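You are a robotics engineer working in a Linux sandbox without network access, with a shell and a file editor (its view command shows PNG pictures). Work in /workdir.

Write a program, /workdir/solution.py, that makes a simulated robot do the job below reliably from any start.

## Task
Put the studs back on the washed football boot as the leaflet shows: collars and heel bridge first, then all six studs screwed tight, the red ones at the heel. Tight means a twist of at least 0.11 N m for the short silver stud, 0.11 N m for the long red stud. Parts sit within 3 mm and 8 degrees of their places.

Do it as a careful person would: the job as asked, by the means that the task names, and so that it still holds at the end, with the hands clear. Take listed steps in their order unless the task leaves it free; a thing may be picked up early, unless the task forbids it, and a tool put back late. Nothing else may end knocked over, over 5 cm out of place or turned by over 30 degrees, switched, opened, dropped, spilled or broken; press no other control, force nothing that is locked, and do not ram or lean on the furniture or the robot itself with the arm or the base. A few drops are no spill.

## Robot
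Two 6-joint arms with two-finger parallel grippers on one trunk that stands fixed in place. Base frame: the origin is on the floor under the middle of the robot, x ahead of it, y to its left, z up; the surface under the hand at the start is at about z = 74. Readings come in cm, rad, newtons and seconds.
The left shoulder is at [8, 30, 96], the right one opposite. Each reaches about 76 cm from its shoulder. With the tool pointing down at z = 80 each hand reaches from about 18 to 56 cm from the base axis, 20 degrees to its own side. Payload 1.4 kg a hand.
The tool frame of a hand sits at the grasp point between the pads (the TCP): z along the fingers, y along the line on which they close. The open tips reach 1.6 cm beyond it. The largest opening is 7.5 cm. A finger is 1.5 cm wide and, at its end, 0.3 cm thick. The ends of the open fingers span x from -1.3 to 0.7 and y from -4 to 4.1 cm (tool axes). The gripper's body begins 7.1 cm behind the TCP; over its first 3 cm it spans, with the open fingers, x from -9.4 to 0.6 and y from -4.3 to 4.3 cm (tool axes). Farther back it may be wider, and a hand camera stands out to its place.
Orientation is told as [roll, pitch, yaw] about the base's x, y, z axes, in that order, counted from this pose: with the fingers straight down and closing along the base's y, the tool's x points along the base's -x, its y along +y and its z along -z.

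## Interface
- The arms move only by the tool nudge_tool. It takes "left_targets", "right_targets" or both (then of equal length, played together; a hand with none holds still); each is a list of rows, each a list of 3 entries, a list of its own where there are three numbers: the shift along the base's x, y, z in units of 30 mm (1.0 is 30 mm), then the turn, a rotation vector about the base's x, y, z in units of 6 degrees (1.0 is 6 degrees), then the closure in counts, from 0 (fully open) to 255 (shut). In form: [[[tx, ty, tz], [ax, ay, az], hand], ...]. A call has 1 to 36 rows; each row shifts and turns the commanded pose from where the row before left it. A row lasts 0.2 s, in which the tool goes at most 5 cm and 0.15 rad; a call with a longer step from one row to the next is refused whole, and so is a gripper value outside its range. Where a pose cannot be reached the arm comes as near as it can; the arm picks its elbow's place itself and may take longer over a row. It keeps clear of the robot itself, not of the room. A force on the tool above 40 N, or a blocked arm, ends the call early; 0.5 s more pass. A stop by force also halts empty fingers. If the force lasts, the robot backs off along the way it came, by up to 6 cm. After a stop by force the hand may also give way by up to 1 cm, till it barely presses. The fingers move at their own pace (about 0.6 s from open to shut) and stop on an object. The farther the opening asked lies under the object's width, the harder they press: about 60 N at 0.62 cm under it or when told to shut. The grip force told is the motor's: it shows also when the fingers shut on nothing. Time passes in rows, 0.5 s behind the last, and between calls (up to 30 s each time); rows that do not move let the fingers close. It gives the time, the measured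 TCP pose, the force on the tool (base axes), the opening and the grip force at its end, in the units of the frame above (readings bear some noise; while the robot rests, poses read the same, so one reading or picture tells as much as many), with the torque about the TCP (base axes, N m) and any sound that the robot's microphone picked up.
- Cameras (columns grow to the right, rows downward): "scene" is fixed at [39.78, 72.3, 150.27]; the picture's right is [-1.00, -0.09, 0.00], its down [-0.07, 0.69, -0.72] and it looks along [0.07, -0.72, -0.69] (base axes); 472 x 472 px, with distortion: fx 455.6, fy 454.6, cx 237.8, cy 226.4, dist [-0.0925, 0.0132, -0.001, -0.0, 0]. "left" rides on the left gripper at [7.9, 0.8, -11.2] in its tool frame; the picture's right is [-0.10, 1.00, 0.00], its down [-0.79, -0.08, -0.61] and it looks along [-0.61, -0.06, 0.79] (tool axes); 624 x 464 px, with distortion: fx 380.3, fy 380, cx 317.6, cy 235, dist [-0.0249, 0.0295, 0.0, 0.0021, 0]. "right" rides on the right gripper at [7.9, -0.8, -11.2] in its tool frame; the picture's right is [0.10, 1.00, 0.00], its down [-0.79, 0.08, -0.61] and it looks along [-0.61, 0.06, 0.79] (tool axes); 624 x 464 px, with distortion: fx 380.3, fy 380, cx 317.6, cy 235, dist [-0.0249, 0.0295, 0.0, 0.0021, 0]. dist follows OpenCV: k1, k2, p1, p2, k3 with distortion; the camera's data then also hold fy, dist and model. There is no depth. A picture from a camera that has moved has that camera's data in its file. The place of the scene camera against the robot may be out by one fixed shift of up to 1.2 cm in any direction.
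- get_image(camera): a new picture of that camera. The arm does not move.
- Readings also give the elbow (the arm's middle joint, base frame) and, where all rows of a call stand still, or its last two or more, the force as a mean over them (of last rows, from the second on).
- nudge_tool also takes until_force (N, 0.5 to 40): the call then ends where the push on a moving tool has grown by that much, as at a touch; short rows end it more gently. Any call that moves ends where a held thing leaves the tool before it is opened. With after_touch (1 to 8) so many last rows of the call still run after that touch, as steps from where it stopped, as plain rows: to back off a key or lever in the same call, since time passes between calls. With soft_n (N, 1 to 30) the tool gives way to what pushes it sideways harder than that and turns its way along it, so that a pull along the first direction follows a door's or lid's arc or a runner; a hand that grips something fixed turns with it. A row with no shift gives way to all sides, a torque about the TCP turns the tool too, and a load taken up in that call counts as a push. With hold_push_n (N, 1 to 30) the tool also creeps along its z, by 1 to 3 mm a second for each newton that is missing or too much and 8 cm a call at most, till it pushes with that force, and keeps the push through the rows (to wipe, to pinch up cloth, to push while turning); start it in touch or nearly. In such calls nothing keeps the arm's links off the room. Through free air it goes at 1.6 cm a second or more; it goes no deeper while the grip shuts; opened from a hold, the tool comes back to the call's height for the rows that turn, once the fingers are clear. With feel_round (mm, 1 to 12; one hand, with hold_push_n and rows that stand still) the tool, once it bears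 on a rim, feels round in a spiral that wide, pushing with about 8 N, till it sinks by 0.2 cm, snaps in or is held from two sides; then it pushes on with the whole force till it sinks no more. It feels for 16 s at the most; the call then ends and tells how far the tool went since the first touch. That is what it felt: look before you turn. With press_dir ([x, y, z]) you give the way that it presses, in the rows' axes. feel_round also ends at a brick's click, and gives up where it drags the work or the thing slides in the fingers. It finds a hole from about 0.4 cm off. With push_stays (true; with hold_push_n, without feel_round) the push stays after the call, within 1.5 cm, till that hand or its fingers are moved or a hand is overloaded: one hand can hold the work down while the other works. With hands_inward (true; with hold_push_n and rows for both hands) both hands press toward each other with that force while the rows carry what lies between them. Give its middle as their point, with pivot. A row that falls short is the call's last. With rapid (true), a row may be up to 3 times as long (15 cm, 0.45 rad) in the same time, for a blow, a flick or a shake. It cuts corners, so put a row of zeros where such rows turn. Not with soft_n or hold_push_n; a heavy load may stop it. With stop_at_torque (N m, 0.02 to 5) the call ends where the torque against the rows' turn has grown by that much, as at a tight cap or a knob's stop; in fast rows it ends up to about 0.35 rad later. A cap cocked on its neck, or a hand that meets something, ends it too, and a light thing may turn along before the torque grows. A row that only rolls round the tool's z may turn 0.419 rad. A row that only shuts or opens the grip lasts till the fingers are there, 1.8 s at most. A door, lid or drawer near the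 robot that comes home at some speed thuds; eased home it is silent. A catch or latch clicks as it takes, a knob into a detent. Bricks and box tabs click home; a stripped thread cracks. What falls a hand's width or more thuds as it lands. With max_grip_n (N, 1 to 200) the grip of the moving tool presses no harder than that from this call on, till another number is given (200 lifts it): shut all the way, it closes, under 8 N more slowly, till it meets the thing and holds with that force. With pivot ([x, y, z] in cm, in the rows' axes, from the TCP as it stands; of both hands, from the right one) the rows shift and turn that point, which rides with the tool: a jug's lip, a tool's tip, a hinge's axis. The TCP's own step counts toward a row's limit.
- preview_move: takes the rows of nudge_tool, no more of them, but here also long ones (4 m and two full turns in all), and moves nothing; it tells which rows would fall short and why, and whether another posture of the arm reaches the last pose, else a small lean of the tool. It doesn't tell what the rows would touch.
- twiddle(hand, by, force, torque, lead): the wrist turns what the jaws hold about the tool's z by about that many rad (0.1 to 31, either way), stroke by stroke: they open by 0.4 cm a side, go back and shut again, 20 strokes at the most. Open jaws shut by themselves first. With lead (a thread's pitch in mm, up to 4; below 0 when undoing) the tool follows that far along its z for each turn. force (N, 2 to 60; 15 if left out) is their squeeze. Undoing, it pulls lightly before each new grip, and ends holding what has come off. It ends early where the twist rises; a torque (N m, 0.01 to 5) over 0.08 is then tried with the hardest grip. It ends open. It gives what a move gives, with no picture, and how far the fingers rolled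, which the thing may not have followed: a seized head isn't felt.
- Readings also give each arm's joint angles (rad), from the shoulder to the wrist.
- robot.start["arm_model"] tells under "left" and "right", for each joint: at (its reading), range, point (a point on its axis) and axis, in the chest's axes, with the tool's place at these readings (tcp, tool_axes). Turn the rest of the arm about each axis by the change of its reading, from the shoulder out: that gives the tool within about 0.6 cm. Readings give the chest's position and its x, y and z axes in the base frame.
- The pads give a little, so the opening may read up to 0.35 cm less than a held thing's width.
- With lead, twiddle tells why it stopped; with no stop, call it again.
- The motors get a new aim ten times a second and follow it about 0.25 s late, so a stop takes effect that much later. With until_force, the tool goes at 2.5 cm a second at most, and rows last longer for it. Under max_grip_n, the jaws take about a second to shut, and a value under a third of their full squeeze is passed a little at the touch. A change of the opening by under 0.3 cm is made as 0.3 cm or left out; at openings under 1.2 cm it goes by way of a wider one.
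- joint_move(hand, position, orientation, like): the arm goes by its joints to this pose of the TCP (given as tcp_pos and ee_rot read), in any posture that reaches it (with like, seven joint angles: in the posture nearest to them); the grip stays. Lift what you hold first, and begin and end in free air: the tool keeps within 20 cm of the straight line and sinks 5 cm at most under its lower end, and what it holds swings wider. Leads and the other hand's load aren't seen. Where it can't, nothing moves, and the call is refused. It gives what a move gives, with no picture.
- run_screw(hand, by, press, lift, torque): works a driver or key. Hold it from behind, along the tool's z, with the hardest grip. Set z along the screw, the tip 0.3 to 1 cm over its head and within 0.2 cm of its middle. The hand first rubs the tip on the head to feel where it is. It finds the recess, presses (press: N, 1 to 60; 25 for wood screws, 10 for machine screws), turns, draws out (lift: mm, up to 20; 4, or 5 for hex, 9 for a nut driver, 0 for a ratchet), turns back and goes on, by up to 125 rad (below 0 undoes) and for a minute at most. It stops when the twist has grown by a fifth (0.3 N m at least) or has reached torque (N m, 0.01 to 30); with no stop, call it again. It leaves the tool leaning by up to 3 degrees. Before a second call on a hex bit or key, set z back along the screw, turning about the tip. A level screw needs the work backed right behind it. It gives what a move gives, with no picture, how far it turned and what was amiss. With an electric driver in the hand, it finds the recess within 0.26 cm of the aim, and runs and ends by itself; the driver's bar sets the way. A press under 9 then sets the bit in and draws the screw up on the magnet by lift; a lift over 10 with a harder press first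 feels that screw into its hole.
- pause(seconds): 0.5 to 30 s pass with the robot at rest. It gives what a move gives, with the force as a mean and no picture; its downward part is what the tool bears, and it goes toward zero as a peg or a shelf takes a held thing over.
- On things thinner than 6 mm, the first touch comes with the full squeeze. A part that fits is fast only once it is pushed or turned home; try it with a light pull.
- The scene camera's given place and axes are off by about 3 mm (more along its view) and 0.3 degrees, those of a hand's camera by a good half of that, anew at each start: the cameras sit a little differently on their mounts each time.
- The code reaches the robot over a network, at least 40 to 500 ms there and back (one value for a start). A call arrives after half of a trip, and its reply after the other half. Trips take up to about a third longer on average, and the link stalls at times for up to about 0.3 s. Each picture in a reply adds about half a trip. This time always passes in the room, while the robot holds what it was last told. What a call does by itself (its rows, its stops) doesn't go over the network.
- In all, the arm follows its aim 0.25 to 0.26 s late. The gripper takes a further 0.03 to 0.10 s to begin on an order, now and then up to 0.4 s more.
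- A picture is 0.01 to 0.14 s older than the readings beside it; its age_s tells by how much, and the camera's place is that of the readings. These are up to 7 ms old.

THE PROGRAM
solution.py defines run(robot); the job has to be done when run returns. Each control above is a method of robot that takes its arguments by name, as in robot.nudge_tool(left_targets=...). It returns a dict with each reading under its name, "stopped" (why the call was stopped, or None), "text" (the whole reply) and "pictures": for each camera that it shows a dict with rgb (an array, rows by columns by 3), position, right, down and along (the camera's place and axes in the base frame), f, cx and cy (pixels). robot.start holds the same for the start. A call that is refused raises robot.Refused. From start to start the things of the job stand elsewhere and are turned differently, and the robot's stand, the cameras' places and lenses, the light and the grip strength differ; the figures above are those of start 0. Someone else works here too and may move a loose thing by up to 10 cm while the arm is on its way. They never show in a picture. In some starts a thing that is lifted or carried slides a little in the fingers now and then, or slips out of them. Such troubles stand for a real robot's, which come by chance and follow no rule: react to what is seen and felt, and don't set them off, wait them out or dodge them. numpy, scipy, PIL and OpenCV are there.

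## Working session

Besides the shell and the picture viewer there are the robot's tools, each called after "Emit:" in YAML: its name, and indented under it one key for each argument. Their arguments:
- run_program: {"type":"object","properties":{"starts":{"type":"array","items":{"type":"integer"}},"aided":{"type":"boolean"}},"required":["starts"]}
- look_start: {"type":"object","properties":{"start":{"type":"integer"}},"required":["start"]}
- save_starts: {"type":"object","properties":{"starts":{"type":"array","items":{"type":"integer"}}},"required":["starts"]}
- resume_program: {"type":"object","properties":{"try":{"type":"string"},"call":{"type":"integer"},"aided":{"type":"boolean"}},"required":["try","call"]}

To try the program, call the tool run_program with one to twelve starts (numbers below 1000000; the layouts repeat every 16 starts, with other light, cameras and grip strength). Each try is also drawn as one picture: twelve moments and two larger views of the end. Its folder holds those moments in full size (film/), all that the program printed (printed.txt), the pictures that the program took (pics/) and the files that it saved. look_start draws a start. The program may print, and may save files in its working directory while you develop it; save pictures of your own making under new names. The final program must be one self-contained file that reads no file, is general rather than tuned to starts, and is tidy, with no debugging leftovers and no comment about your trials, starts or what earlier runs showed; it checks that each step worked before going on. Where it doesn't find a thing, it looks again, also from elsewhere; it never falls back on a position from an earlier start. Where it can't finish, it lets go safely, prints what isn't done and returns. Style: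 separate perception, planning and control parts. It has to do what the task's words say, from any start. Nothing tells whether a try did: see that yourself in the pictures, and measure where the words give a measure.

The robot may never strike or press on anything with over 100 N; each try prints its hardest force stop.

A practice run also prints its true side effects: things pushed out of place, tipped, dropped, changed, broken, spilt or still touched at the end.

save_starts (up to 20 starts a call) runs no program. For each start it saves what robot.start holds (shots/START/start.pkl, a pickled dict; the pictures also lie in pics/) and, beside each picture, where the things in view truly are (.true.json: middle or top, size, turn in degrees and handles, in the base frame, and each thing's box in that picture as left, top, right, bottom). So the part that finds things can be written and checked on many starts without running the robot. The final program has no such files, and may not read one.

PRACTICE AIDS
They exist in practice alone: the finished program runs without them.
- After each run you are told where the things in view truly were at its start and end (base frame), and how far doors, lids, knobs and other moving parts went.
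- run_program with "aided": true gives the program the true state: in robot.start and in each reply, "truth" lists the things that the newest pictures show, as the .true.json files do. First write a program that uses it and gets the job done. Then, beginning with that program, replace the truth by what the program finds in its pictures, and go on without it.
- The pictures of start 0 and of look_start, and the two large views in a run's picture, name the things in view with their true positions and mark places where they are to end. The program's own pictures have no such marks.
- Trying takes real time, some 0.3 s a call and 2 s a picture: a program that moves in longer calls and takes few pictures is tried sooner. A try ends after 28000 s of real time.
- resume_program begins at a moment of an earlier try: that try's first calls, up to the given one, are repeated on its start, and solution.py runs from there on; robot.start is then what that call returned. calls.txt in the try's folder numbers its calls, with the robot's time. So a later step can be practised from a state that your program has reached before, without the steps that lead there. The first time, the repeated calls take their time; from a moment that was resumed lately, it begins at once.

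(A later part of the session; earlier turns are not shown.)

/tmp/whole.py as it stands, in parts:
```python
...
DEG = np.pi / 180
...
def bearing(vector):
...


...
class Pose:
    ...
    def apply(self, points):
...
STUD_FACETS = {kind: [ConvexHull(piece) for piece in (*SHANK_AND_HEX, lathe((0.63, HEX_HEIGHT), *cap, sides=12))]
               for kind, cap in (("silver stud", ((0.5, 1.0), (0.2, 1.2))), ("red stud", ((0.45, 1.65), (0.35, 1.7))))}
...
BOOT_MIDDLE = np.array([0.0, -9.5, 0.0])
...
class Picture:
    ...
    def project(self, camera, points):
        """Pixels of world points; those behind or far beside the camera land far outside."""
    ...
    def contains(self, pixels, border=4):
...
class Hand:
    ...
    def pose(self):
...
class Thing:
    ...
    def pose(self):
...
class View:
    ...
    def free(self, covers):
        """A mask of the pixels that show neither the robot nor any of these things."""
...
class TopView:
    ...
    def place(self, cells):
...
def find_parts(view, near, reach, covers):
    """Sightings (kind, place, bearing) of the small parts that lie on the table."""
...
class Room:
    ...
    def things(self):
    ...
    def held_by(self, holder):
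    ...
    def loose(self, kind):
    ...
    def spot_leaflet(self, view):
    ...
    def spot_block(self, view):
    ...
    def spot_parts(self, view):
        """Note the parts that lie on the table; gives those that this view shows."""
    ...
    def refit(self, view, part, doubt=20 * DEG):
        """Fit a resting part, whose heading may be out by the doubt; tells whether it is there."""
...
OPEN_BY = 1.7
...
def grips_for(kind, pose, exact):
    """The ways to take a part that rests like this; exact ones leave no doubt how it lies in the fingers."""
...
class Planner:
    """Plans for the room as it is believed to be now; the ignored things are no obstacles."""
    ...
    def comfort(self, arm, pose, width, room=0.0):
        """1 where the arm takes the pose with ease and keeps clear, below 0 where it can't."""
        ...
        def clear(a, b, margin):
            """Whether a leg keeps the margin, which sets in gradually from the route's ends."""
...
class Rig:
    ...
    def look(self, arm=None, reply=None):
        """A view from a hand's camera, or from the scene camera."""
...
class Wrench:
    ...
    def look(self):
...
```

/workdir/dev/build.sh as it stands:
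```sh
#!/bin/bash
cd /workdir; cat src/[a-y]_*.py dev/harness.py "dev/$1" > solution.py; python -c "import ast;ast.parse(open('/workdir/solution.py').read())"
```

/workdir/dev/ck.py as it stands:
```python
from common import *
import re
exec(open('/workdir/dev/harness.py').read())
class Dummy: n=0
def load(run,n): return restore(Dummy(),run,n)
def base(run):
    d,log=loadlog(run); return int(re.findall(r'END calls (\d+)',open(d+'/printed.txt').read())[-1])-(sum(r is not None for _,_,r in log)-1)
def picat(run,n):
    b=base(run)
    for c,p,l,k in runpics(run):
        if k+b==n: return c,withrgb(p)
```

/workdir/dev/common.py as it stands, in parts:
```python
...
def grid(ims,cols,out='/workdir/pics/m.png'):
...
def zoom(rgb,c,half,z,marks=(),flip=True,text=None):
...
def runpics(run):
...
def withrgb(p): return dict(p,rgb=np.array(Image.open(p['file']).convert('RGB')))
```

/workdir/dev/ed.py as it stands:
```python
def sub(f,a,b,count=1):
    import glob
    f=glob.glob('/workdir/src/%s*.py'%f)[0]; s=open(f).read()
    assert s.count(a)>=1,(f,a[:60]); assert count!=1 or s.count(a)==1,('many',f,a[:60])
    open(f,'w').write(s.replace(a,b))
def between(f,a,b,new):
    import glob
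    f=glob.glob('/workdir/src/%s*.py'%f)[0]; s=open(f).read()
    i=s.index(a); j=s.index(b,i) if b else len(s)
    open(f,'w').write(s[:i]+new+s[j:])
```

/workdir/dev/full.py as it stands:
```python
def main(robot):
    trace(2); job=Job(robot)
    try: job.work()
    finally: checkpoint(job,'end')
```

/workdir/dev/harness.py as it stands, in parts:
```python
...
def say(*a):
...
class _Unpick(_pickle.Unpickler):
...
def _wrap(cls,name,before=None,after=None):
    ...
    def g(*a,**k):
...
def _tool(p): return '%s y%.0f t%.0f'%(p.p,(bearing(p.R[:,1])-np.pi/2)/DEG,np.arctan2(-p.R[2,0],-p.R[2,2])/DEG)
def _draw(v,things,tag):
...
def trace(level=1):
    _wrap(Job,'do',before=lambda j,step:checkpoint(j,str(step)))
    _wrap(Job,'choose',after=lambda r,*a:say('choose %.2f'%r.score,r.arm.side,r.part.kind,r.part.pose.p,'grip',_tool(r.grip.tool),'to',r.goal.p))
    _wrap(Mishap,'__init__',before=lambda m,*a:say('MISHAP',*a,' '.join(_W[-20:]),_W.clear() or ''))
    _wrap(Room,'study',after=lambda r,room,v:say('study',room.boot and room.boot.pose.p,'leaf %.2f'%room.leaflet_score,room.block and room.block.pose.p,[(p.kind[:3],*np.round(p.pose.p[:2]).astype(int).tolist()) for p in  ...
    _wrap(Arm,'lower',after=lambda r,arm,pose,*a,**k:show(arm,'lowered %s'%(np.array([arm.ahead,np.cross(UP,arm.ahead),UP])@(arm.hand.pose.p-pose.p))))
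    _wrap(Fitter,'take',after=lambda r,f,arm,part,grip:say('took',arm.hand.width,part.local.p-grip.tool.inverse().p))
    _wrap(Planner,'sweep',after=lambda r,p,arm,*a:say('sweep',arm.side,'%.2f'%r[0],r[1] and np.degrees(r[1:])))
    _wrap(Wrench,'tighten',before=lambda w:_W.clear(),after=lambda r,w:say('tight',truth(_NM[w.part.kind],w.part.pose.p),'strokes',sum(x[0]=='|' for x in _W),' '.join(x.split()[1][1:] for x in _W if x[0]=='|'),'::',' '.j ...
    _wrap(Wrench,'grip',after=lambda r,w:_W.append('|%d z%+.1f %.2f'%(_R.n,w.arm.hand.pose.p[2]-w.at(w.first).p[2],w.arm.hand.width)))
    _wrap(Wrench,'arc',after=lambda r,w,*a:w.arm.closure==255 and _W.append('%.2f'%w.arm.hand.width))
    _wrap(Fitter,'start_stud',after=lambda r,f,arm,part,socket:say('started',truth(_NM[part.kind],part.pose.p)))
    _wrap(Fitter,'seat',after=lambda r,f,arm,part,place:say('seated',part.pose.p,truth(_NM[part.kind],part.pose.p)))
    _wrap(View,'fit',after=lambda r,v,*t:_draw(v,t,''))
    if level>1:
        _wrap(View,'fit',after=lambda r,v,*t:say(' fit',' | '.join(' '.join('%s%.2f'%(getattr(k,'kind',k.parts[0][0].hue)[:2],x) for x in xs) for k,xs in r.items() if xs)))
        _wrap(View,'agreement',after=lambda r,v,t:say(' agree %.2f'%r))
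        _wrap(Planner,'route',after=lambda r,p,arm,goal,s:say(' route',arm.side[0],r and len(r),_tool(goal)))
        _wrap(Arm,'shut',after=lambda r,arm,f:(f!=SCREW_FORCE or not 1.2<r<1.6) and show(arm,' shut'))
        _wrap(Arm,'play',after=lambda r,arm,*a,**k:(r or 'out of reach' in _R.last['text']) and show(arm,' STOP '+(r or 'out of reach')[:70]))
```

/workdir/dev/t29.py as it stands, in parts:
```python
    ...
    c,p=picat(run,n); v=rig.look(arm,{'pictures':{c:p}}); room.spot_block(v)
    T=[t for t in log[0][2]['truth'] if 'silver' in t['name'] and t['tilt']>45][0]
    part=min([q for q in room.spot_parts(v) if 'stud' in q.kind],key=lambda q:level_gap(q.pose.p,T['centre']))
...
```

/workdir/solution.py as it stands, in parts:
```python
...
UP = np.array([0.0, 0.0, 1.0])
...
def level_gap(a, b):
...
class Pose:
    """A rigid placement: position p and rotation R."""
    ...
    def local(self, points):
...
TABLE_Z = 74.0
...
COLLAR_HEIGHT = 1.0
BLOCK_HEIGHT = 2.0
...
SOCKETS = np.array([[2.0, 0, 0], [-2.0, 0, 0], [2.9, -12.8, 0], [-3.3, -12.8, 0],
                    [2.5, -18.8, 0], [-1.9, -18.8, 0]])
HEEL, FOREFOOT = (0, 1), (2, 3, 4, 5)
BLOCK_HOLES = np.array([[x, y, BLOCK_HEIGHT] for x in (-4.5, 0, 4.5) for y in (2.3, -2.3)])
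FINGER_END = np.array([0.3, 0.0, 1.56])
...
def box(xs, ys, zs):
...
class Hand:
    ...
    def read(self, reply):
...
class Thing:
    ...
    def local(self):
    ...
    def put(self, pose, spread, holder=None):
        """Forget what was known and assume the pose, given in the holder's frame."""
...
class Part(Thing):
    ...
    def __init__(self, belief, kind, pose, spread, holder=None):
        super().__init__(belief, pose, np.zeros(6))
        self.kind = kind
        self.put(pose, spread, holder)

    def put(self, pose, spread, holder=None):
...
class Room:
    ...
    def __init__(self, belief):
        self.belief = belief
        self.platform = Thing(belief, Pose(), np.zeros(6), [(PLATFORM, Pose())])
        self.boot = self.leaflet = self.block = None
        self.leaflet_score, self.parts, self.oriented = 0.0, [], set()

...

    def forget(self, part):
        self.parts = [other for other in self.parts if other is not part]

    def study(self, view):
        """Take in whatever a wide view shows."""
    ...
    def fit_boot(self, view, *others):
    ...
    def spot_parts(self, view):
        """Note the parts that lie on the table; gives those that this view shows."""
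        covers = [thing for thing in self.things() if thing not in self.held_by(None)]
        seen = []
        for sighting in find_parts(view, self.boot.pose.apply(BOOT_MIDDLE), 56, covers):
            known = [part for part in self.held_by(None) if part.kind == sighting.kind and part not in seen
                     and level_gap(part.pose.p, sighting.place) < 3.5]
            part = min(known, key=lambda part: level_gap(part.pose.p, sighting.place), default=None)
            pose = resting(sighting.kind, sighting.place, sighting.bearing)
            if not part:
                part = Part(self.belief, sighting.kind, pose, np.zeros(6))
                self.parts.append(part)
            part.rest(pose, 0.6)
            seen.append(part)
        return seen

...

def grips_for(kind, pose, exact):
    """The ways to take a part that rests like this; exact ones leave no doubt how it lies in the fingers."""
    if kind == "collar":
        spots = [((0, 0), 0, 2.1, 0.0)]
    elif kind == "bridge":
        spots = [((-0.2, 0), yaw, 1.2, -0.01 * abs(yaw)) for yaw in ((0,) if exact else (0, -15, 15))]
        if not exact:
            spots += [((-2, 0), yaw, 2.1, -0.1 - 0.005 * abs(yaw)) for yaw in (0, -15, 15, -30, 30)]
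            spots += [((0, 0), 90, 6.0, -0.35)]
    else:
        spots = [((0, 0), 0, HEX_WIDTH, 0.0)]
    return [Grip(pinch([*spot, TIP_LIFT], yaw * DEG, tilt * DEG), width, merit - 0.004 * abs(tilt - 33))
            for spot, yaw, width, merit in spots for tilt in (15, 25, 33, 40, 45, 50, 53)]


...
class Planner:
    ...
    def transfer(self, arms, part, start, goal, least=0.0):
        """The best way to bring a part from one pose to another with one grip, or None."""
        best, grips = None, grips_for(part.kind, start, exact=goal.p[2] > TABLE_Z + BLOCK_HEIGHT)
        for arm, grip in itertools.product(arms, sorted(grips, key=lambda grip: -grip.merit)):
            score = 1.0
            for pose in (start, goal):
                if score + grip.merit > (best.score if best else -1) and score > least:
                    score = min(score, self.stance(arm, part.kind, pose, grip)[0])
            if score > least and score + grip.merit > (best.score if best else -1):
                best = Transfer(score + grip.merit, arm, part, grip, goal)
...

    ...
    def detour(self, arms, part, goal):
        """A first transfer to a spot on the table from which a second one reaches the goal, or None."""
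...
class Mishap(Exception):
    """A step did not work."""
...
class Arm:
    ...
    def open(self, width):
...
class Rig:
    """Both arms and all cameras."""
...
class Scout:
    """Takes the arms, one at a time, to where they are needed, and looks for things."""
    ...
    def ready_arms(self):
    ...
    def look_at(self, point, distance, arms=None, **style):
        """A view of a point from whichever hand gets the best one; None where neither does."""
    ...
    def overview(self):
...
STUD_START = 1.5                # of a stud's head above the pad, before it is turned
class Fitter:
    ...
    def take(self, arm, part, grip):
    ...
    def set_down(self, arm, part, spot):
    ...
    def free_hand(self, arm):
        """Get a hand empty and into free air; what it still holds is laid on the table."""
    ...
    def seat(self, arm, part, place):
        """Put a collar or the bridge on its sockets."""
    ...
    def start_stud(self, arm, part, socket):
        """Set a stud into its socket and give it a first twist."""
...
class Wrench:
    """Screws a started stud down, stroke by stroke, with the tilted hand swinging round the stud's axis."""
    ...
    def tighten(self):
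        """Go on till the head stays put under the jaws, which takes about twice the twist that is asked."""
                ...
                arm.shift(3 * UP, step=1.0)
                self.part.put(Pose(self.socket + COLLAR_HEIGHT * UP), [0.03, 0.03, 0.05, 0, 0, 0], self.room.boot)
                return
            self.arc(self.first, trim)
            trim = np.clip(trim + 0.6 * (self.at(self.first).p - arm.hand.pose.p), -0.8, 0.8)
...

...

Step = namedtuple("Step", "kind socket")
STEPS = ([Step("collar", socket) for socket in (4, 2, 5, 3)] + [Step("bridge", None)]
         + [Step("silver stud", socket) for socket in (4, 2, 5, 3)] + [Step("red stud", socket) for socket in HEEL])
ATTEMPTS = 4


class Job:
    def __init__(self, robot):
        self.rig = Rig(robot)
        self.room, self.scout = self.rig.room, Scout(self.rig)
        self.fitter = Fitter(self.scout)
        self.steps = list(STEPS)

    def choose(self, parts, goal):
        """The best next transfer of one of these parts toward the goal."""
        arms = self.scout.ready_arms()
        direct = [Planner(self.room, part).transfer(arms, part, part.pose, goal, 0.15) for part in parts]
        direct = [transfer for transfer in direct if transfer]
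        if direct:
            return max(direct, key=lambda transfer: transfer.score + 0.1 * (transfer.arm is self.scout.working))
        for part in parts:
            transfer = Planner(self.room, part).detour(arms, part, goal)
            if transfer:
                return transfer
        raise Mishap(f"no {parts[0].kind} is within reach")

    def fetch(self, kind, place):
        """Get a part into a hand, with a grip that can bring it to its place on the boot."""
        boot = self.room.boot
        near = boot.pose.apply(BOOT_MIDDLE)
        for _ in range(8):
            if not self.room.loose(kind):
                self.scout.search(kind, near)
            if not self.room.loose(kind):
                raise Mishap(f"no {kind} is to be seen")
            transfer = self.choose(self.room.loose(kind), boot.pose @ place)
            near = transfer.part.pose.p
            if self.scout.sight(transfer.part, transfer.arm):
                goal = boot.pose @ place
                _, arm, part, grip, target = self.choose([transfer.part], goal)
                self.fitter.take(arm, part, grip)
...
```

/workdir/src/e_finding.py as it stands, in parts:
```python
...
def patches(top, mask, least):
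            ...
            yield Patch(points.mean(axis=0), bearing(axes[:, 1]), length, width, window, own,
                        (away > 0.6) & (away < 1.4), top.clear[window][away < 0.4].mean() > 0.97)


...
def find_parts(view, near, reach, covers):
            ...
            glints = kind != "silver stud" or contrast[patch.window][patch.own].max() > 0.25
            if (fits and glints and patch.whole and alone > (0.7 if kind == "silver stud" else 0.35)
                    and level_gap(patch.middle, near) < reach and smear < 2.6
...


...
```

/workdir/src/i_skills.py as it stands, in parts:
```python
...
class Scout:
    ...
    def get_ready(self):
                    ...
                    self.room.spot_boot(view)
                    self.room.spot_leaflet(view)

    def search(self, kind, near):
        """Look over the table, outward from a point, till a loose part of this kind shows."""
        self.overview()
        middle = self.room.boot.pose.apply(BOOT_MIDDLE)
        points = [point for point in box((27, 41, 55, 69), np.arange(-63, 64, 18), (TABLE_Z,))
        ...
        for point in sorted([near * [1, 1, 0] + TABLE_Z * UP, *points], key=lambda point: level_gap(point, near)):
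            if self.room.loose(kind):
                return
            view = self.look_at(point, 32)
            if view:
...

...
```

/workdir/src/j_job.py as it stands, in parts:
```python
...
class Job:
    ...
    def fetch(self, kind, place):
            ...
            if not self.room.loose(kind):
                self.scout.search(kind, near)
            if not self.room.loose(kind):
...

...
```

```bash
cd /workdir/dev; echo 'tool_=_tool' >> ck.py; sed -i "s/_tool(/tool_(/; s/    T=\[t for/    print('block',room.block and room.block.pose.p,[(q.kind[:3],*q.pose.p[:2].round()) for q in room.held_by(room.block) if room.block] and len(room.held_by(room.block)))\n    T=[t for/" t29.py; python t29.py
```

```text
[ 0.41  0.   75.85] [ 0.41  0.   75.85]
block None []
[('red', 53, -17), ('red', 52, -11), ('sil', 49, -5)]
026_1 True [48.22 -5.91 74.67] 61.96125798347538 0.19083547592163086
0.6953872605152454 right [48.09 -6.16 75.78] y62 t45 1.4 [27.55  0.26 74.67] 59.99999999999999 1.775503396987915
block [44.85 -7.32 74.  ] 5
[('sil', 48, -20)]
026_14 True [ 48.13 -19.73  74.67] -170.37878340108588 0.21187615394592285
0.7240963492532362 right [ 47.33 -19.87  75.89] y10 t33 1.4 [34.78  1.14 74.67] -90.00000000000001 0.4352223873138428
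block [ 42.4  -24.05  74.  ] 5
[('sil', 50, -32)]
026_21 True [ 49.79 -32.18  74.67] -10.422231293013136 0.20111870765686035
0.7025991737002882 right [ 50.41 -32.29  75.83] y-10 t-3 1.4 [45.76 -6.12 90.63] 0.0 0.012979269027709961
```

```bash
cd /workdir/dev; grep -c . ../runs/026_start1/trace.txt; cat > t30.py <<'E'
from ck import *
ims=[]
for run in ('026_1','026_17'):
    R=runpics(run); print([(c,k) for c,p,l,k in R])
    ims+=[withrgb(p)['rgb'] for c,p,l,k in R if c=='scene'][:1]
ims.append(picat('026_1',24)[1]['rgb'][::-1,::-1])
grid(ims,3)
E
python t30.py
```

```text
8
[('scene', 5), ('left', 7), ('right', 10), ('right', 12), ('right', 14), ('left', 17), ('left', 19), ('left', 21), ('right', 24), ('right', 26), ('right', 28), ('right', 31), ('right', 33), ('right', 35)]
[('scene', 5), ('right', 7), ('right', 9), ('right', 11), ('left', 14), ('left', 16), ('left', 18), ('right', 21), ('right', 24), ('right', 26), ('right', 29), ('right', 31), ('right', 33)]
```

View /workdir/pics/m.png

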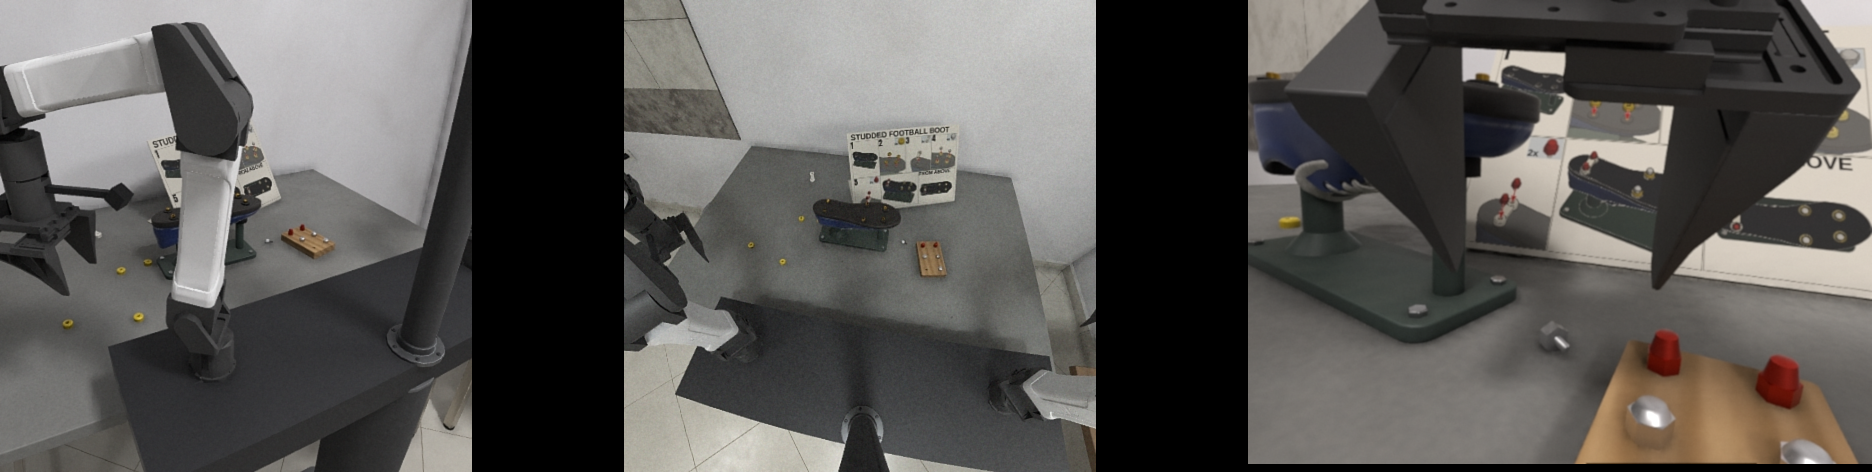

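```bash
cd /workdir/dev; python - <<'E'
from ed import *
sub('e','''alone > (0.7 if kind == "silver stud" else 0.35)''','''alone > (0.7 if kind in STUD_FACETS else 0.35)''')
sub('i','''                    self.room.spot_leaflet(view)

    def search(self, kind, near):
        """Look over the table, outward from a point, till a loose part of this kind shows."""
''','''                    self.room.spot_leaflet(view)
        self.search(lambda: self.room.block, self.room.boot.pose.apply([0, -35, 0]))

    def search(self, found, near):
        """Look over the table, outward from a point, till what is wanted has been found."""
''')
sub('i','''            if self.room.loose(kind):
                return
''','''            if found():
                return
''')
sub('j','self.scout.search(kind, near)','self.scout.search(lambda: self.room.loose(kind), near)')
E
cat > t31.py <<'E'
from ck import *
run='026_17'; job=load(run,21); rig=job.rig; room=job.room; arm=rig.arms[1]
room.parts=[q for q in room.parts if q.holder]
c,p=picat(run,21); v=rig.look(arm,{'pictures':{c:p}}); room.spot_block(v)
part=[q for q in room.spot_parts(v) if 'stud' in q.kind][0]; room.refit(v,part,np.pi)
print(room.block.pose.p,part.pose.p,room.boot.pose.p)
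room.parts=[q for q in room.parts if q is part or (q.holder is room.block and 'red' in q.kind)]
pl=Planner(room,part)
for arm in rig.arms:
  print(arm.side,[(int(round((bearing((part.pose@g.tool).R[:,1])/DEG-90))),tool_(part.pose@g.tool).split()[-1],round(c,2)) for g in grips_for(part.kind,part.pose,False) for c in [pl.comfort(arm,part.pose@g.tool,g.width+OPEN_BY)] if c>0])
E
python t31.py
cat > /tmp/t.py <<'E'
from ck import *
job=load('025_98',337); rig=job.rig; room=job.room
for c,p,l,k in runpics('025_98'):
    if k>330:
        arm=None if c=='scene' else rig.arms[c=='right']
        v=rig.look(arm,{'pictures':{c:withrgb(p)}})
        covers=[t for t in room.things() if t not in room.held_by(None)]
        u=v.picture.project(v.camera.pose,[42.85,13,74.5])
        if v.picture.contains(u)[0]: print(k,c,u,[(s.kind,*s.place[:2].round()) for s in find_parts(v,room.boot.pose.apply(BOOT_MIDDLE),56,covers)])
        if k>380: break
E
cp /tmp/t.py t32.py; python t32.py | sed 's/np.float64//g'
```

```text
[ 44.27 -15.11  74.  ] [48.69 -5.74 74.67] [48.99 21.8  89.27]
left []
right [(65, 't40', np.float64(0.84)), (65, 't45', np.float64(0.53)), (-205, 't-30', np.float64(0.43)), (-25, 't15', np.float64(0.05)), (-25, 't0', np.float64(0.63))]
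337 scene [[228.78 207.15]] []
```

```bash
cd /workdir/dev; python - <<'E'
from ed import *
sub('e','''(away > 0.6) & (away < 1.4), top.clear[window][away < 0.4].mean() > 0.97)''','''(away > 0.6) & (away < 1.4), top.clear[window][away < 0.4].mean())''')
sub('e','''            if (fits and glints and patch.whole and alone''','''            if (fits and glints and patch.whole > (0.7 if kind == "collar" else 0.97) and alone''')
E
cat >> t32.py <<'E'
v=rig.look(None,{'pictures':{'scene':picat('025_98',337)[1]}})
f=v.free(covers); im=v.picture.rgb*(0.5+0.5*f[...,None])
grid([zoom(im,np.array([228,207]),40,6,flip=False)],1)
E
python t32.py | sed 's/np.float64//g'; tail -25 ../runs/025_start98/printed.txt | cut -c1-200
```

```text
337 scene [[228.78 207.15]] [('collar', (42.0), (13.0))]
329  route l 1 [23.44 41.56 92.07] y36 t-0
331  fit 
331 study [49.4  12.12 89.19] leaf 0.94 [ 44.24 -23.86  74.  ] [('sil', 39, -23), ('sil', 41, -28), ('sil', 43, -22), ('sil', 45, -26), ('red', 48, -20), ('red', 49, -24), ('bri', 74, 28)]
331  route l 1 [ 17.47  46.38 100.  ] y55 t4
332  route r 1 [ 27.29 -38.25  93.94] y-23 t20
334  fit 
334  fit wo1.00
334 study [49.4  12.12 89.18] leaf 0.94 [ 44.24 -23.86  74.  ] [('sil', 39, -23), ('sil', 41, -28), ('sil', 43, -22), ('sil', 45, -26), ('red', 48, -20), ('red', 49, -24), ('bri', 74, 28)]
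334 MISHAP no collar is to be seen  
Trouble: no collar is to be seen.
335  route r 1 [ 17.47 -46.38 100.  ] y-55 t4
337  fit br1.00 br1.00 br1.00 | co1.00 | co1.00 | co1.00
337  fit wo1.00
337 study [49.4  12.12 89.18] leaf 0.94 [ 44.24 -23.86  74.  ] [('sil', 39, -23), ('sil', 41, -28), ('sil', 43, -22), ('sil', 45, -26), ('red', 48, -20), ('red', 49, -24), ('bri', 74, 28)]
Not done: collar at socket 4.
Not done: bridge.
Not done: silver stud at socket 5.
Not done: silver stud at socket 3.
Not done: silver stud at socket 6.
Not done: silver stud at socket 4.
Not done: red stud at socket 1.
Not done: red stud at socket 2.
337 CHECKPOINT end t=475
LEFT [Step(kind='collar', socket=3), Step(kind='bridge', socket=None), Step(kind='silver stud', socket=4), Step(kind='silver stud', socket=2), Step(kind='silver stud', socket=5), Step(kind='silver stu
END calls 337 time 474.6 cpu 33Traceback (most recent call last):
  File "/workdir/dev/t32.py", line 13, in <module>
    grid([zoom(im,np.array([228,207]),40,6,flip=False)],1)
          ~~~~^^^^^^^^^^^^^^^^^^^^^^^^^^^^^^^^^^^^^^^^
  File "/workdir/dev/common.py", line 25, in zoom
    im=cv2.getRectSubPix(np.ascontiguousarray(rgb),(2*half,2*half),tuple(map(float,u0+half-.5)))
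cv2.error: OpenCV(4.12.0) /io/opencv/modules/imgproc/src/samplers.cpp:420: error: (-210:Unsupported format or combination of formats) Unsupported combination of input and output formats in function 'getRectSubPix'
```

View /workdir/pics/m.png

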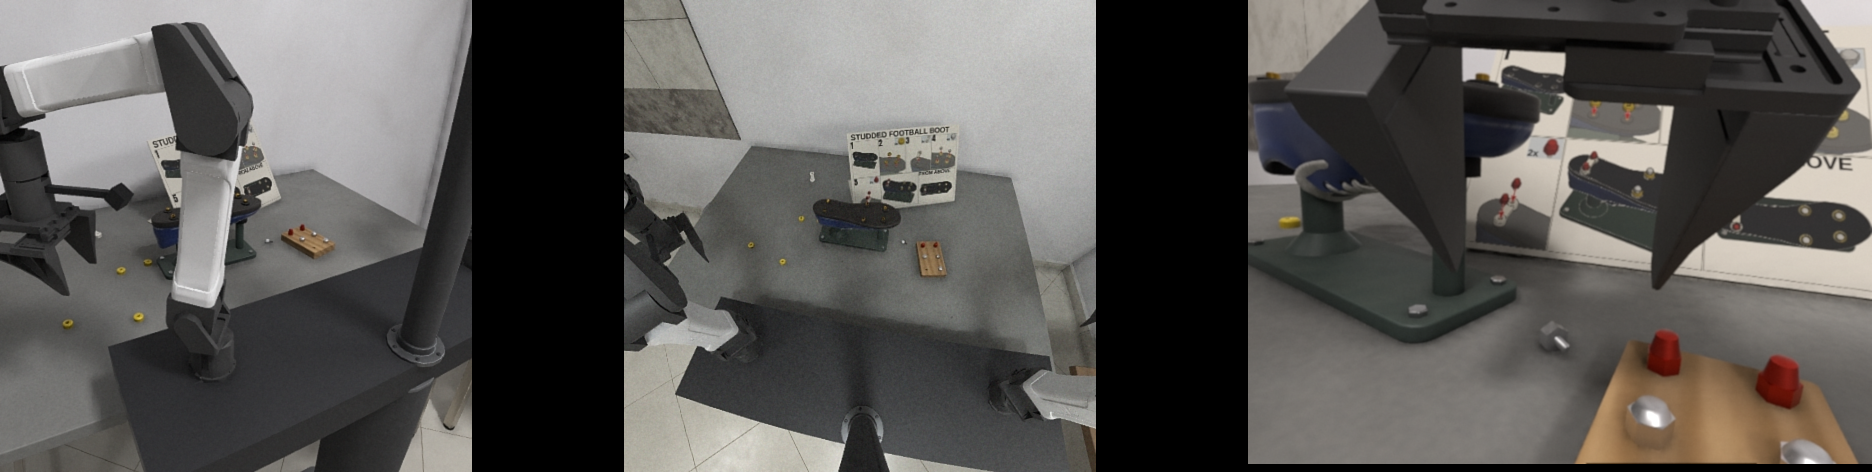

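```bash
cd /workdir/dev; python - <<'E'
from ed import *
sub('f','''self.leaflet_score, self.parts, self.oriented = 0.0, [], set()''','''self.leaflet_score, self.parts, self.oriented, self.dismissed = 0.0, [], set(), []''')
sub('f','''    def forget(self, part):''','''    def fitted(self, kind, socket):
        """The part of this kind that is on a socket of the boot, or None."""
        return next((part for part in self.held_by(self.boot)
                     if part.kind == kind and level_gap(part.local.p, socket) < 1), None)

    def forget(self, part):''')
sub('f','''        self.kind = kind

    def rest''','''        self.kind, self.tight = kind, False

    def rest''')
sub('f','''            known = [part for part in self.held_by(None) if part.kind == sighting.kind''','''            if any(kind == sighting.kind and level_gap(place, sighting.place) < 1.5 for kind, place in self.dismissed):
                continue
            known = [part for part in self.held_by(None) if part.kind == sighting.kind''')
between('i','    def search(','\n\n# ====','''    def search(self, found, near):
        """Look over the table, outward from a point, till what is wanted has been found; gives that."""
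        self.overview()
        middle = self.room.boot.pose.apply(BOOT_MIDDLE)
        points = [point for point in box((27, 41, 55, 69), np.arange(-63, 64, 18), (TABLE_Z,))
                  if level_gap(point, middle) < 50]
        result = found()
        for point in sorted([near * [1, 1, 0] + TABLE_Z * UP, *points], key=lambda point: level_gap(point, near)):
            view = not result and self.look_at(point, 32)
            if view:
                self.room.study(view)
                result = found()
        return result

    def sight(self, part, arm):
        """Look at where a part should be; tells whether it is still there."""
        place = part.holder.pose.apply([0, 0, BLOCK_HEIGHT + 0.5]) if part.holder else part.middle
        view = self.look_at(place, 27, [arm])
        if not view:
            return True
        self.room.spot_block(view)
        if not part.holder:
            self.room.spot_parts(view)
        if part in self.room.parts and self.room.refit(view, part, np.pi):
            return True
        self.room.forget(part)
        self.room.dismissed.append((part.kind, place))
        return False

    def inspect(self):
        """Look over the sole, and forget the parts that are no longer where they were put."""
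        doubtful = [part for part in self.room.held_by(self.room.boot) if part.parts[0][0].hue]
        for turn in (0, -40, 40):
            if doubtful:
                place = np.mean([part.middle for part in doubtful], axis=0)
                view = self.look_at(place, 26, self.ready_arms(), turn=turn * DEG)
                shares = self.room.fit_boot(view or self.rig.look())
                doubtful = [part for part in doubtful if not shares[part]]
        for part in doubtful:
            self.room.forget(part)
''')
sub('i','''                self.part.put(Pose(self.socket + COLLAR_HEIGHT * UP), [0.03, 0.03, 0.05, 0, 0, 0], self.room.boot)
''','''                self.part.put(Pose(self.socket + COLLAR_HEIGHT * UP), [0.03, 0.03, 0.05, 0, 0, 0], self.room.boot)
                self.part.tight = True
''')
between('j','Step = ',None,'''Step = namedtuple("Step", "kind socket")
FAR_ROW_FIRST = SOCKETS[[4, 2, 5, 3]]
STAGES = [[Step("collar", socket) for socket in FAR_ROW_FIRST] + [Step("bridge", np.zeros(3))],
          [Step("silver stud", socket) for socket in FAR_ROW_FIRST] + [Step("red stud", socket) for socket in SOCKETS[:2]]]
ATTEMPTS = 4


class Job:
    def __init__(self, robot):
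        self.rig = Rig(robot)
        self.room, self.scout = self.rig.room, Scout(self.rig)
        self.fitter = Fitter(self.scout)

    def is_done(self, step):
        part = self.room.boot and self.room.fitted(*step)
        return bool(part) and (part.tight or step.kind not in STUD_FACETS)

    def choose(self, parts, place):
        """The best next transfer of one of these parts toward a place on the boot, or None."""
        arms, goal = self.scout.ready_arms(), self.room.boot.pose @ place
        direct = filter(None, (Planner(self.room, part).transfer(arms, part, part.pose, goal, 0.15) for part in parts))
        detours = filter(None, (Planner(self.room, part).detour(arms, part, goal) for part in parts))
        return (max(direct, key=lambda transfer: transfer.score + 0.1 * (transfer.arm is self.scout.working), default=None)
                or next(detours, None))

    def fetch(self, kind, place):
        """Get a part into a hand, with a grip that can bring it to its place on the boot."""
        def best():
            return self.choose(self.room.loose(kind), place)

        near = self.room.boot.pose.apply(BOOT_MIDDLE)
        for _ in range(10):
            near = next((part.pose.p for part in self.room.loose(kind)), near)
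            transfer = best() or self.scout.search(best, near)
            if not transfer:
                raise Mishap(f"no {kind} is to be seen within reach")
            near = transfer.part.pose.p
            transfer = self.scout.sight(transfer.part, transfer.arm) and self.choose([transfer.part], place)
            if transfer:
                _, arm, part, grip, goal = transfer
                self.fitter.take(arm, part, grip)
                if not on_table(goal):
                    return arm, part
                self.fitter.set_down(arm, part, goal)
        raise Mishap(f"no {kind} could be taken")

    def do(self, step):
        kind, socket = step
        if kind not in STUD_FACETS:
            self.fitter.seat(*self.fetch(kind, Pose(socket)), Pose(socket))
            return
        if not self.room.fitted(kind, socket):
            self.fitter.start_stud(*self.fetch(kind, Pose(socket + STUD_START * UP)), socket)
        Wrench(self.scout, self.room.fitted(kind, socket), socket).tighten()

    def recover(self):
        self.room.dismissed.clear()
        if self.scout.working:
            self.fitter.free_hand(self.scout.working)
        self.scout.overview()

    def persist(self, action, *details):
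        """Try an action till it works, recovering from each mishap; tells whether it did."""
        for attempt in range(ATTEMPTS):
            try:
                if attempt:
                    self.recover()
                action(*details)
                return True
            except Mishap as mishap:
                print(f"Trouble: {mishap}.")
        return False

    def complete(self, stage):
        """Do a stage's steps and look the result over; tells whether all is in place."""
        for _ in range(2):
            if not all(self.is_done(step) or self.persist(self.do, step) for step in stage):
                return False
            self.persist(self.scout.inspect)
            if all(map(self.is_done, stage)):
                return True
        return False

    def work(self):
        finished = (self.scout.ready_arms() or self.persist(self.scout.get_ready)) and all(map(self.complete, STAGES))
        self.persist(self.scout.park if finished else self.recover)
        left = Counter(step.kind for stage in STAGES for step in stage if not self.is_done(step))
        if left:
            print("Not done:", ", ".join(f"{count} x {kind}" for kind, count in left.items()))
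''')
sub('g','def grips_for(','''def on_table(pose):
    return pose.p[2] < TABLE_Z + 1.5


def grips_for(''')
sub('g','exact=goal.p[2] > TABLE_Z + BLOCK_HEIGHT','exact=not on_table(goal)')
sub('b','HEEL, FOREFOOT = (0, 1), (2, 3, 4, 5)\n','')
s=open('harness.py').read()
s=s.replace("after=lambda r,*a:say('choose","after=lambda r,*a:r and say('choose").replace("'grip',_tool(r.grip.tool)","'grip',_tool(r.part.pose@r.grip.tool)")
s=s.replace("    _wrap(View,'fit',after=lambda r,v,*t:_draw(v,t,''))","    _wrap(View,'fit',after=lambda r,v,*t:_draw(v,t,''))\n    _wrap(Room,'refit',after=lambda r,room,v,part,*a:(not part.holder and 'stud' in part.kind and _draw(v,[part],''),say(' refit',r,part.kind,part.pose.p,'h%.0f'%(bearing(part.pose.R[:,1])/DEG-90))))")
open('harness.py','w').write(s)
E
cat res.py; cd ..; dev/build.sh full.py; python -m pyflakes solution.py 2>/dev/null | head
```

```text
def main(robot):
    trace(2); job=restore(robot,RUN,CALL)
    try: job.work()
    finally: checkpoint(job,'end')
```

```bash
cd /workdir/dev; python - <<'E'
from ed import *
sub('i','''        self.search(lambda: self.room.block,''','''        if not self.ready_arms():
            raise Mishap("no hand gets a good look at the boot")
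        self.search(lambda: self.room.block,''')
E
cd ..; dev/build.sh full.py
```

```text
(no output)
```

Emit:
run_program:
  starts: [97,98,101,102,104,110]
  aided: true

```text
start 97: the program ran to its end; ended at 1303 s after 911 calls; force stops 5, the hardest at 44 N; side effects: none; picture: runs/027_start97/film.png
truly, at the start (base frame, cm): yellow stud collar middle [34.6, 35.1, 74.5], turned 16.0 degrees; yellow stud collar middle [38.7, 49.1, 74.5], turned -49.0 degrees; yellow stud collar middle [53.6, 34.7, 74.5], turned -128.0 degrees; yellow stud collar middle [54.5, 27.7, 74.5], turned -51.0 degrees; white heel bridge middle [77.0, 37.6, 74.5], turned -70.0 degrees; short silver stud middle [50.0, -5.5, 74.7], turned 152.0 degrees; short silver stud middle [40.9, -18.1, 76.0], turned -62.0 degrees; short silver stud middle [44.4, -12.7, 76.0], turned -45.0 degrees; short silver stud middle [45.3, -17.2, 76.0], turned -28.0 degrees; long red stud middle [48.8, -11.9, 76.3], turned -11.0 degrees; long red stud middle [49.7, -16.4, 76.3], turned 6.0 degrees; stud block middle [44.8, -15.0, 75.0], turned -79.0 degrees
truly, at the end (base frame, cm): yellow stud collar middle [48.0, 3.0, 89.8], turned -39.0 degrees; yellow stud collar middle [46.7, 9.0, 89.8], turned -111.0 degrees; yellow stud collar middle [52.4, 3.0, 89.8], turned -166.0 degrees; yellow stud collar middle [52.9, 9.0, 89.8], turned -18.0 degrees; white heel bridge middle [50.0, 21.8, 89.8], turned -91.0 degrees; short silver stud middle [50.0, -5.5, 74.7], turned 152.0 degrees; short silver stud middle [51.5, 1.1, 89.3], turned 42.0 degrees; short silver stud middle [52.4, 3.0, 90.3], turned -59.0 degrees; short silver stud middle [52.8, 9.0, 90.3], turned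 -7.0 degrees; long red stud middle [48.6, -11.5, 76.3], turned -13.0 degrees; long red stud middle [49.3, -15.9, 76.3], turned 5.0 degrees
Trouble: the bridge is not where it was.
Trouble: the left arm stopped: stopped in row 1 (left hand): the force on the tool passed its limit at 40 N (the readings are from after the stop); the commanded pose is now the measured one.
Trouble: the silver stud does not go home.
Trouble: the silver stud does not go home.
Trouble: the right arm stopped: stopped in row 2 (right hand): the force on the tool passed its limit at 41 N (the readings are from after the stop); the commanded pose is now the measured one.
Trouble: the right arm stopped: stopped in row 1 (right hand): the force on the tool passed its limit at 43 N (the readings are from after the stop); the commanded pose is now the measured one.
Trouble: the right arm stopped: stopped in row 2 (right hand): the force on the tool passed its limit at 44 N (the readings are from after the stop); the commanded pose is now the measured one.
Trouble: the right arm stopped: stopped in row 2 (right hand): the force on the tool passed its limit at 40 N (the readings are from after the stop); the commanded pose is now the measured one.
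Not done: 2 x silver stud, 2 x red stud
END calls 911 time 1302.3 cpu 64

start 98: the program ran to its end; ended at 1915 s after 1198 calls; force stops 0; side effects: none; picture: runs/027_start98/film.png
truly, at the start (base frame, cm): yellow stud collar middle [38.8, 19.6, 74.5], turned -72.0 degrees; yellow stud collar middle [53.8, 29.1, 74.5], turned 114.0 degrees; yellow stud collar middle [43.4, 12.7, 74.5], turned 93.0 degrees; yellow stud collar middle [43.8, 31.0, 74.5], turned 57.0 degrees; white heel bridge middle [75.6, 27.8, 74.5], turned 127.0 degrees; short silver stud middle [39.5, -23.7, 76.0], turned -68.0 degrees; short silver stud middle [41.3, -27.9, 76.0], turned -51.0 degrees; short silver stud middle [43.7, -22.0, 76.0], turned -34.0 degrees; short silver stud middle [45.4, -26.2, 76.0], turned -17.0 degrees; long red stud middle [49.6, -24.6, 76.3], turned 17.0 degrees; stud block middle [44.6, -24.1, 75.0], turned -68.0 degrees; leaflet middle [72.0, -2.7, 87.3], turned -86.0 degrees
truly, at the end (base frame, cm): yellow stud collar middle [52.5, -7.0, 89.8], turned -106.0 degrees; yellow stud collar middle [52.8, -1.0, 89.8], turned 88.0 degrees; yellow stud collar middle [46.6, -1.0, 89.8], turned 54.0 degrees; yellow stud collar middle [48.1, -7.0, 89.8], turned -31.0 degrees; white heel bridge middle [50.0, 11.7, 89.8], turned 90.0 degrees; short silver stud middle [52.4, -7.0, 90.3], turned -62.0 degrees; short silver stud middle [52.8, -1.0, 90.3], turned -125.0 degrees; short silver stud middle [48.0, -7.0, 90.3], turned -85.0 degrees; short silver stud middle [46.6, -1.0, 90.3], turned 29.0 degrees; long red stud middle [48.0, 11.8, 90.6], turned 13.0 degrees; long red stud middle [52.0, 11.8, 90.6], turned 11.0 degrees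; stud block middle [44.0, -24.4, 75.0], turned -70.0 degrees
Trouble: the collar is not where it was.
Trouble: the bridge does not go home.
END calls 1198 time 1915.3 cpu 45

start 101: the program ran to its end; ended at 106 s after 52 calls; force stops 0; side effects: none; picture: runs/027_start101/film.png
truly, at the start (base frame, cm): yellow stud collar middle [28.2, 4.3, 74.5], turned 68.0 degrees; yellow stud collar middle [33.8, 23.0, 74.5], turned -116.0 degrees; yellow stud collar middle [61.6, 7.5, 74.5], turned 49.0 degrees; yellow stud collar middle [44.3, 23.0, 74.5], turned -73.0 degrees; white heel bridge middle [61.6, 15.1, 74.5], turned 30.0 degrees; short silver stud middle [38.9, -21.3, 76.0], turned -92.0 degrees; short silver stud middle [51.6, -31.6, 74.7], turned 78.0 degrees; short silver stud middle [43.4, -21.5, 76.0], turned -58.0 degrees; short silver stud middle [43.2, -26.1, 76.0], turned -41.0 degrees; long red stud middle [47.9, -21.7, 76.3], turned -24.0 degrees; long red stud middle [47.7, -26.3, 76.3], turned -7.0 degrees; stud block middle [43.3, -23.8, 75.0], turned -92.0 degrees
truly, at the end (base frame, cm): yellow stud collar middle [28.2, 4.3, 74.5], turned 68.0 degrees; yellow stud collar middle [33.8, 23.0, 74.5], turned -116.0 degrees; yellow stud collar middle [61.6, 7.5, 74.5], turned 49.0 degrees; yellow stud collar middle [44.3, 23.0, 74.5], turned -73.0 degrees; white heel bridge middle [61.6, 15.1, 74.5], turned 30.0 degrees; short silver stud middle [38.9, -21.3, 76.0], turned -92.0 degrees; short silver stud middle [51.6, -31.6, 74.7], turned 78.0 degrees; short silver stud middle [43.4, -21.5, 76.0], turned -58.0 degrees; short silver stud middle [43.2, -26.1, 76.0], turned -41.0 degrees; long red stud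 middle [47.9, -21.7, 76.3], turned -24.0 degrees; long red stud middle [47.7, -26.3, 76.3], turned -7.0 degrees; stud block middle [43.3, -23.8, 75.0], turned -92.0 degrees
Trouble: the collar is not where it was.
Trouble: the collar is not where it was.
Trouble: the collar is not where it was.
Trouble: the collar is not where it was.
Not done: 4 x collar, 1 x bridge, 4 x silver stud, 2 x red stud
END calls 52 time 105.3 cpu 10

start 102: the program ran to its end; ended at 434 s after 291 calls; force stops 1, the hardest at 40 N; side effects: stud bridge is still touched; picture: runs/027_start102/film.png
truly, at the start (base frame, cm): yellow stud collar middle [19.6, 41.0, 74.5], turned 69.0 degrees; yellow stud collar middle [42.5, 50.3, 74.5], turned -122.0 degrees; yellow stud collar middle [33.2, 63.3, 74.5], turned -70.0 degrees; white heel bridge middle [29.9, 46.2, 74.5], turned -156.0 degrees; short silver stud middle [55.7, 16.3, 76.0], turned -69.0 degrees; short silver stud middle [57.3, 12.0, 76.0], turned -52.0 degrees; short silver stud middle [59.9, 17.9, 76.0], turned -35.0 degrees; short silver stud middle [61.5, 13.6, 76.0], turned -18.0 degrees; long red stud middle [64.1, 19.5, 76.3], turned -1.0 degrees; long red stud middle [65.7, 15.2, 76.3], turned 16.0 degrees; stud block middle [60.7, 15.7, 75.0], turned -69.0 degrees; leaflet middle [56.7, 59.0, 87.3], turned -42.0 degrees; black drip cup middle [61.2, -63.6, 75.0], turned -140.0 degrees
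truly, at the end (base frame, cm): yellow stud collar middle [44.4, 28.7, 89.8], turned 18.0 degrees; yellow stud collar middle [48.7, 33.2, 89.8], turned -13.0 degrees; yellow stud collar middle [49.5, 25.4, 89.8], turned -141.0 degrees; yellow stud collar middle [52.6, 28.6, 89.8], turned -124.0 degrees; white heel bridge middle [38.0, 40.2, 110.9], turned -50.0 degrees; short silver stud middle [55.7, 16.3, 76.0], turned -69.0 degrees; short silver stud middle [57.3, 12.0, 76.0], turned -52.0 degrees; short silver stud middle [59.9, 17.9, 76.0], turned -35.0 degrees; short silver stud middle [61.5, 13.6, 76.0], turned -18.0 degrees; long red stud middle [64.1, 19.5, 76.3], turned -1.0 degrees; long red stud middle [65.7, 15.2, 76.3], turned 16.0 degrees; leaflet middle [56.7, 59.0, 87.3], turned -42.0 degrees
Trouble: the left arm stopped: stopped in row 14 (left hand): the force on the tool passed its limit at 40 N (the readings are from after the stop); the commanded pose is now the measured one.
Trouble: the place for the bridge is out of reach.
Trouble: the place for the bridge is out of reach.
Trouble: the place for the bridge is out of reach.
Trouble: the place for the bridge is out of reach.
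Trouble: the place for the bridge is out of reach.
Trouble: the place for the bridge is out of reach.
Trouble: the place for the bridge is out of reach.
Not done: 1 x bridge, 4 x silver stud, 2 x red stud
END calls 291 time 433.9 cpu 32

start 104: the program ran to its end; ended at 2229 s after 1108 calls; force stops 0; side effects: none; picture: runs/027_start104/film.png
truly, at the start (base frame, cm): yellow stud collar middle [59.0, 24.9, 74.5], turned -152.0 degrees; yellow stud collar middle [46.2, 43.6, 74.5], turned -119.0 degrees; yellow stud collar middle [42.0, 13.8, 74.5], turned -110.0 degrees; yellow stud collar middle [50.2, 27.0, 74.5], turned 44.0 degrees; white heel bridge middle [73.9, 21.4, 74.5], turned -144.0 degrees; short silver stud middle [45.2, -27.4, 76.0], turned -76.0 degrees; short silver stud middle [46.3, -31.9, 76.0], turned -59.0 degrees; short silver stud middle [49.5, -26.3, 76.0], turned -42.0 degrees; short silver stud middle [50.7, -30.8, 76.0], turned -25.0 degrees; long red stud middle [53.9, -25.2, 76.3], turned -8.0 degrees; long red stud middle [55.0, -29.7, 76.3], turned 9.0 degrees; stud block middle [50.1, -28.5, 75.0], turned -76.0 degrees; leaflet middle [78.1, -9.7, 87.3], turned -95.0 degrees
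truly, at the end (base frame, cm): yellow stud collar middle [46.7, -1.0, 89.8], turned 124.0 degrees; yellow stud collar middle [48.1, -7.0, 89.8], turned 73.0 degrees; yellow stud collar middle [52.4, -7.0, 89.8], turned -120.0 degrees; yellow stud collar middle [52.8, -1.0, 89.8], turned 59.0 degrees; white heel bridge middle [50.0, 11.8, 89.8], turned -90.0 degrees; short silver stud middle [52.4, -7.0, 90.3], turned -88.0 degrees; short silver stud middle [48.0, -7.0, 90.3], turned -58.0 degrees; short silver stud middle [52.9, -1.0, 90.3], turned -72.0 degrees; short silver stud middle [46.6, -1.0, 90.3], turned 4.0 degrees; long red stud middle [52.0, 11.8, 90.6], turned 11.0 degrees; long red stud middle [48.0, 11.8, 90.6], turned -15.0 degrees; stud block middle [49.1, -28.7, 75.0], turned -76.0 degrees
Trouble: the left hand is empty.
END calls 1108 time 2229.0 cpu 49

start 110: the program ran to its end; ended at 2403 s after 1338 calls; force stops 0; side effects: none; picture: runs/027_start110/film.png
truly, at the start (base frame, cm): yellow stud collar middle [41.6, 39.6, 74.5], turned 118.0 degrees; yellow stud collar middle [57.2, 41.9, 74.5], turned -98.0 degrees; yellow stud collar middle [61.6, 27.4, 74.5], turned -64.0 degrees; yellow stud collar middle [43.0, 49.6, 74.5], turned -170.0 degrees; white heel bridge middle [67.7, 37.2, 74.5], turned -142.0 degrees; short silver stud middle [42.8, -2.7, 76.0], turned -128.0 degrees; short silver stud middle [48.3, -20.0, 74.7], turned -84.0 degrees; short silver stud middle [46.3, -5.4, 76.0], turned -94.0 degrees; short silver stud middle [43.5, -9.1, 76.0], turned -77.0 degrees; long red stud middle [49.8, -8.2, 76.3], turned -60.0 degrees; long red stud middle [47.0, -11.8, 76.3], turned -43.0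 degrees; stud block middle [44.9, -7.2, 75.0], turned -128.0 degrees; leaflet middle [80.5, 10.3, 87.3], turned -93.0 degrees
truly, at the end (base frame, cm): yellow stud collar middle [48.0, 3.0, 89.8], turned 57.0 degrees; yellow stud collar middle [52.4, 3.0, 89.8], turned -139.0 degrees; yellow stud collar middle [46.6, 9.0, 89.8], turned -76.0 degrees; yellow stud collar middle [52.9, 9.0, 89.8], turned 109.0 degrees; white heel bridge middle [50.0, 21.7, 89.8], turned -91.0 degrees; short silver stud middle [48.0, 3.0, 90.3], turned -159.0 degrees; short silver stud middle [46.6, 9.0, 90.3], turned -99.0 degrees; short silver stud middle [52.9, 9.0, 90.3], turned -108.0 degrees; short silver stud middle [52.4, 3.0, 90.3], turned -88.0 degrees; long red stud middle [48.0, 21.8, 90.6], turned -103.0 degrees; long red stud middle [52.0, 21.8, 90.6], turned -43.0 degrees; black drip cup middle [-6.7, -68.3, 75.0], turned 175.0 degrees
Trouble: the bridge is not where it was.
Trouble: the bridge does not go home.
Trouble: the silver stud does not stand in its socket.
END calls 1338 time 2402.9 cpu 52
```

```bash
cd /workdir; sed -n '/CHECKPOINT/,$p' runs/027_start101/trace.txt | head -24 | cut -c1-200; python dev/mm.py 3 0.7 027_101:20-32
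```

```text
20 CHECKPOINT Step(kind='collar', socket=array([  2.5, -18.8,   0. ])) t=43
20 choose 1.00 right collar [28.79  3.87 74.  ] grip [28.63  3.45 75.89] y69 t33 to [ 52.99 -12.33  89.28]
20  route r 1 [25.3  -0.12 87.28] y56 t10
22  fit co1.00
22  refit True collar [28.16  4.62 74.  ] h60
22 choose 1.00 right collar [28.16  4.62 74.  ] grip [27.93  4.23 75.89] y60 t33 to [ 53.01 -12.32  89.22]
22  route r 2 [27.93  4.23 79.39] y60 t33
25  fit 
25  refit False collar [28.16  4.62 74.  ] h60
25 MISHAP the collar is not where it was  
26  route r 1 [ 17.47 -46.38 100.  ] y-55 t4
28  fit br1.00 br1.00 br1.00 br1.00 br1.00 br1.00
28  fit wo0.94
28 study [50.53  6.48 89.24] leaf 0.99 [ 44.04 -24.08  74.  ] [('col', 34, 22), ('col', 45, 22), ('red', 48, -27), ('red', 49, -22), ('sil', 44, -26), ('sil', 44, -22), ('sil', 40, -22), ('sil', 53, -
28 CHECKPOINT Step(kind='collar', socket=array([  2.5, -18.8,   0. ])) t=58
28 choose 1.00 right collar [28.75  3.83 74.  ] grip [28.58  3.42 75.89] y68 t33 to [ 53.   -12.33  89.24]
28  route r 1 [25.26 -0.16 87.28] y56 t10
30  fit co1.00
30  refit True collar [28.04  4.6  74.  ] h57
30 choose 0.98 right collar [28.04  4.6  74.  ] grip [27.8   4.22 75.89] y57 t33 to [ 53.01 -12.31  89.19]
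30  route r 2 [27.86  4.18 79.39] y67 t33
33  fit 
33  refit False collar [28.04  4.6  74.  ] h57
33 MISHAP the collar is not where it was  
```

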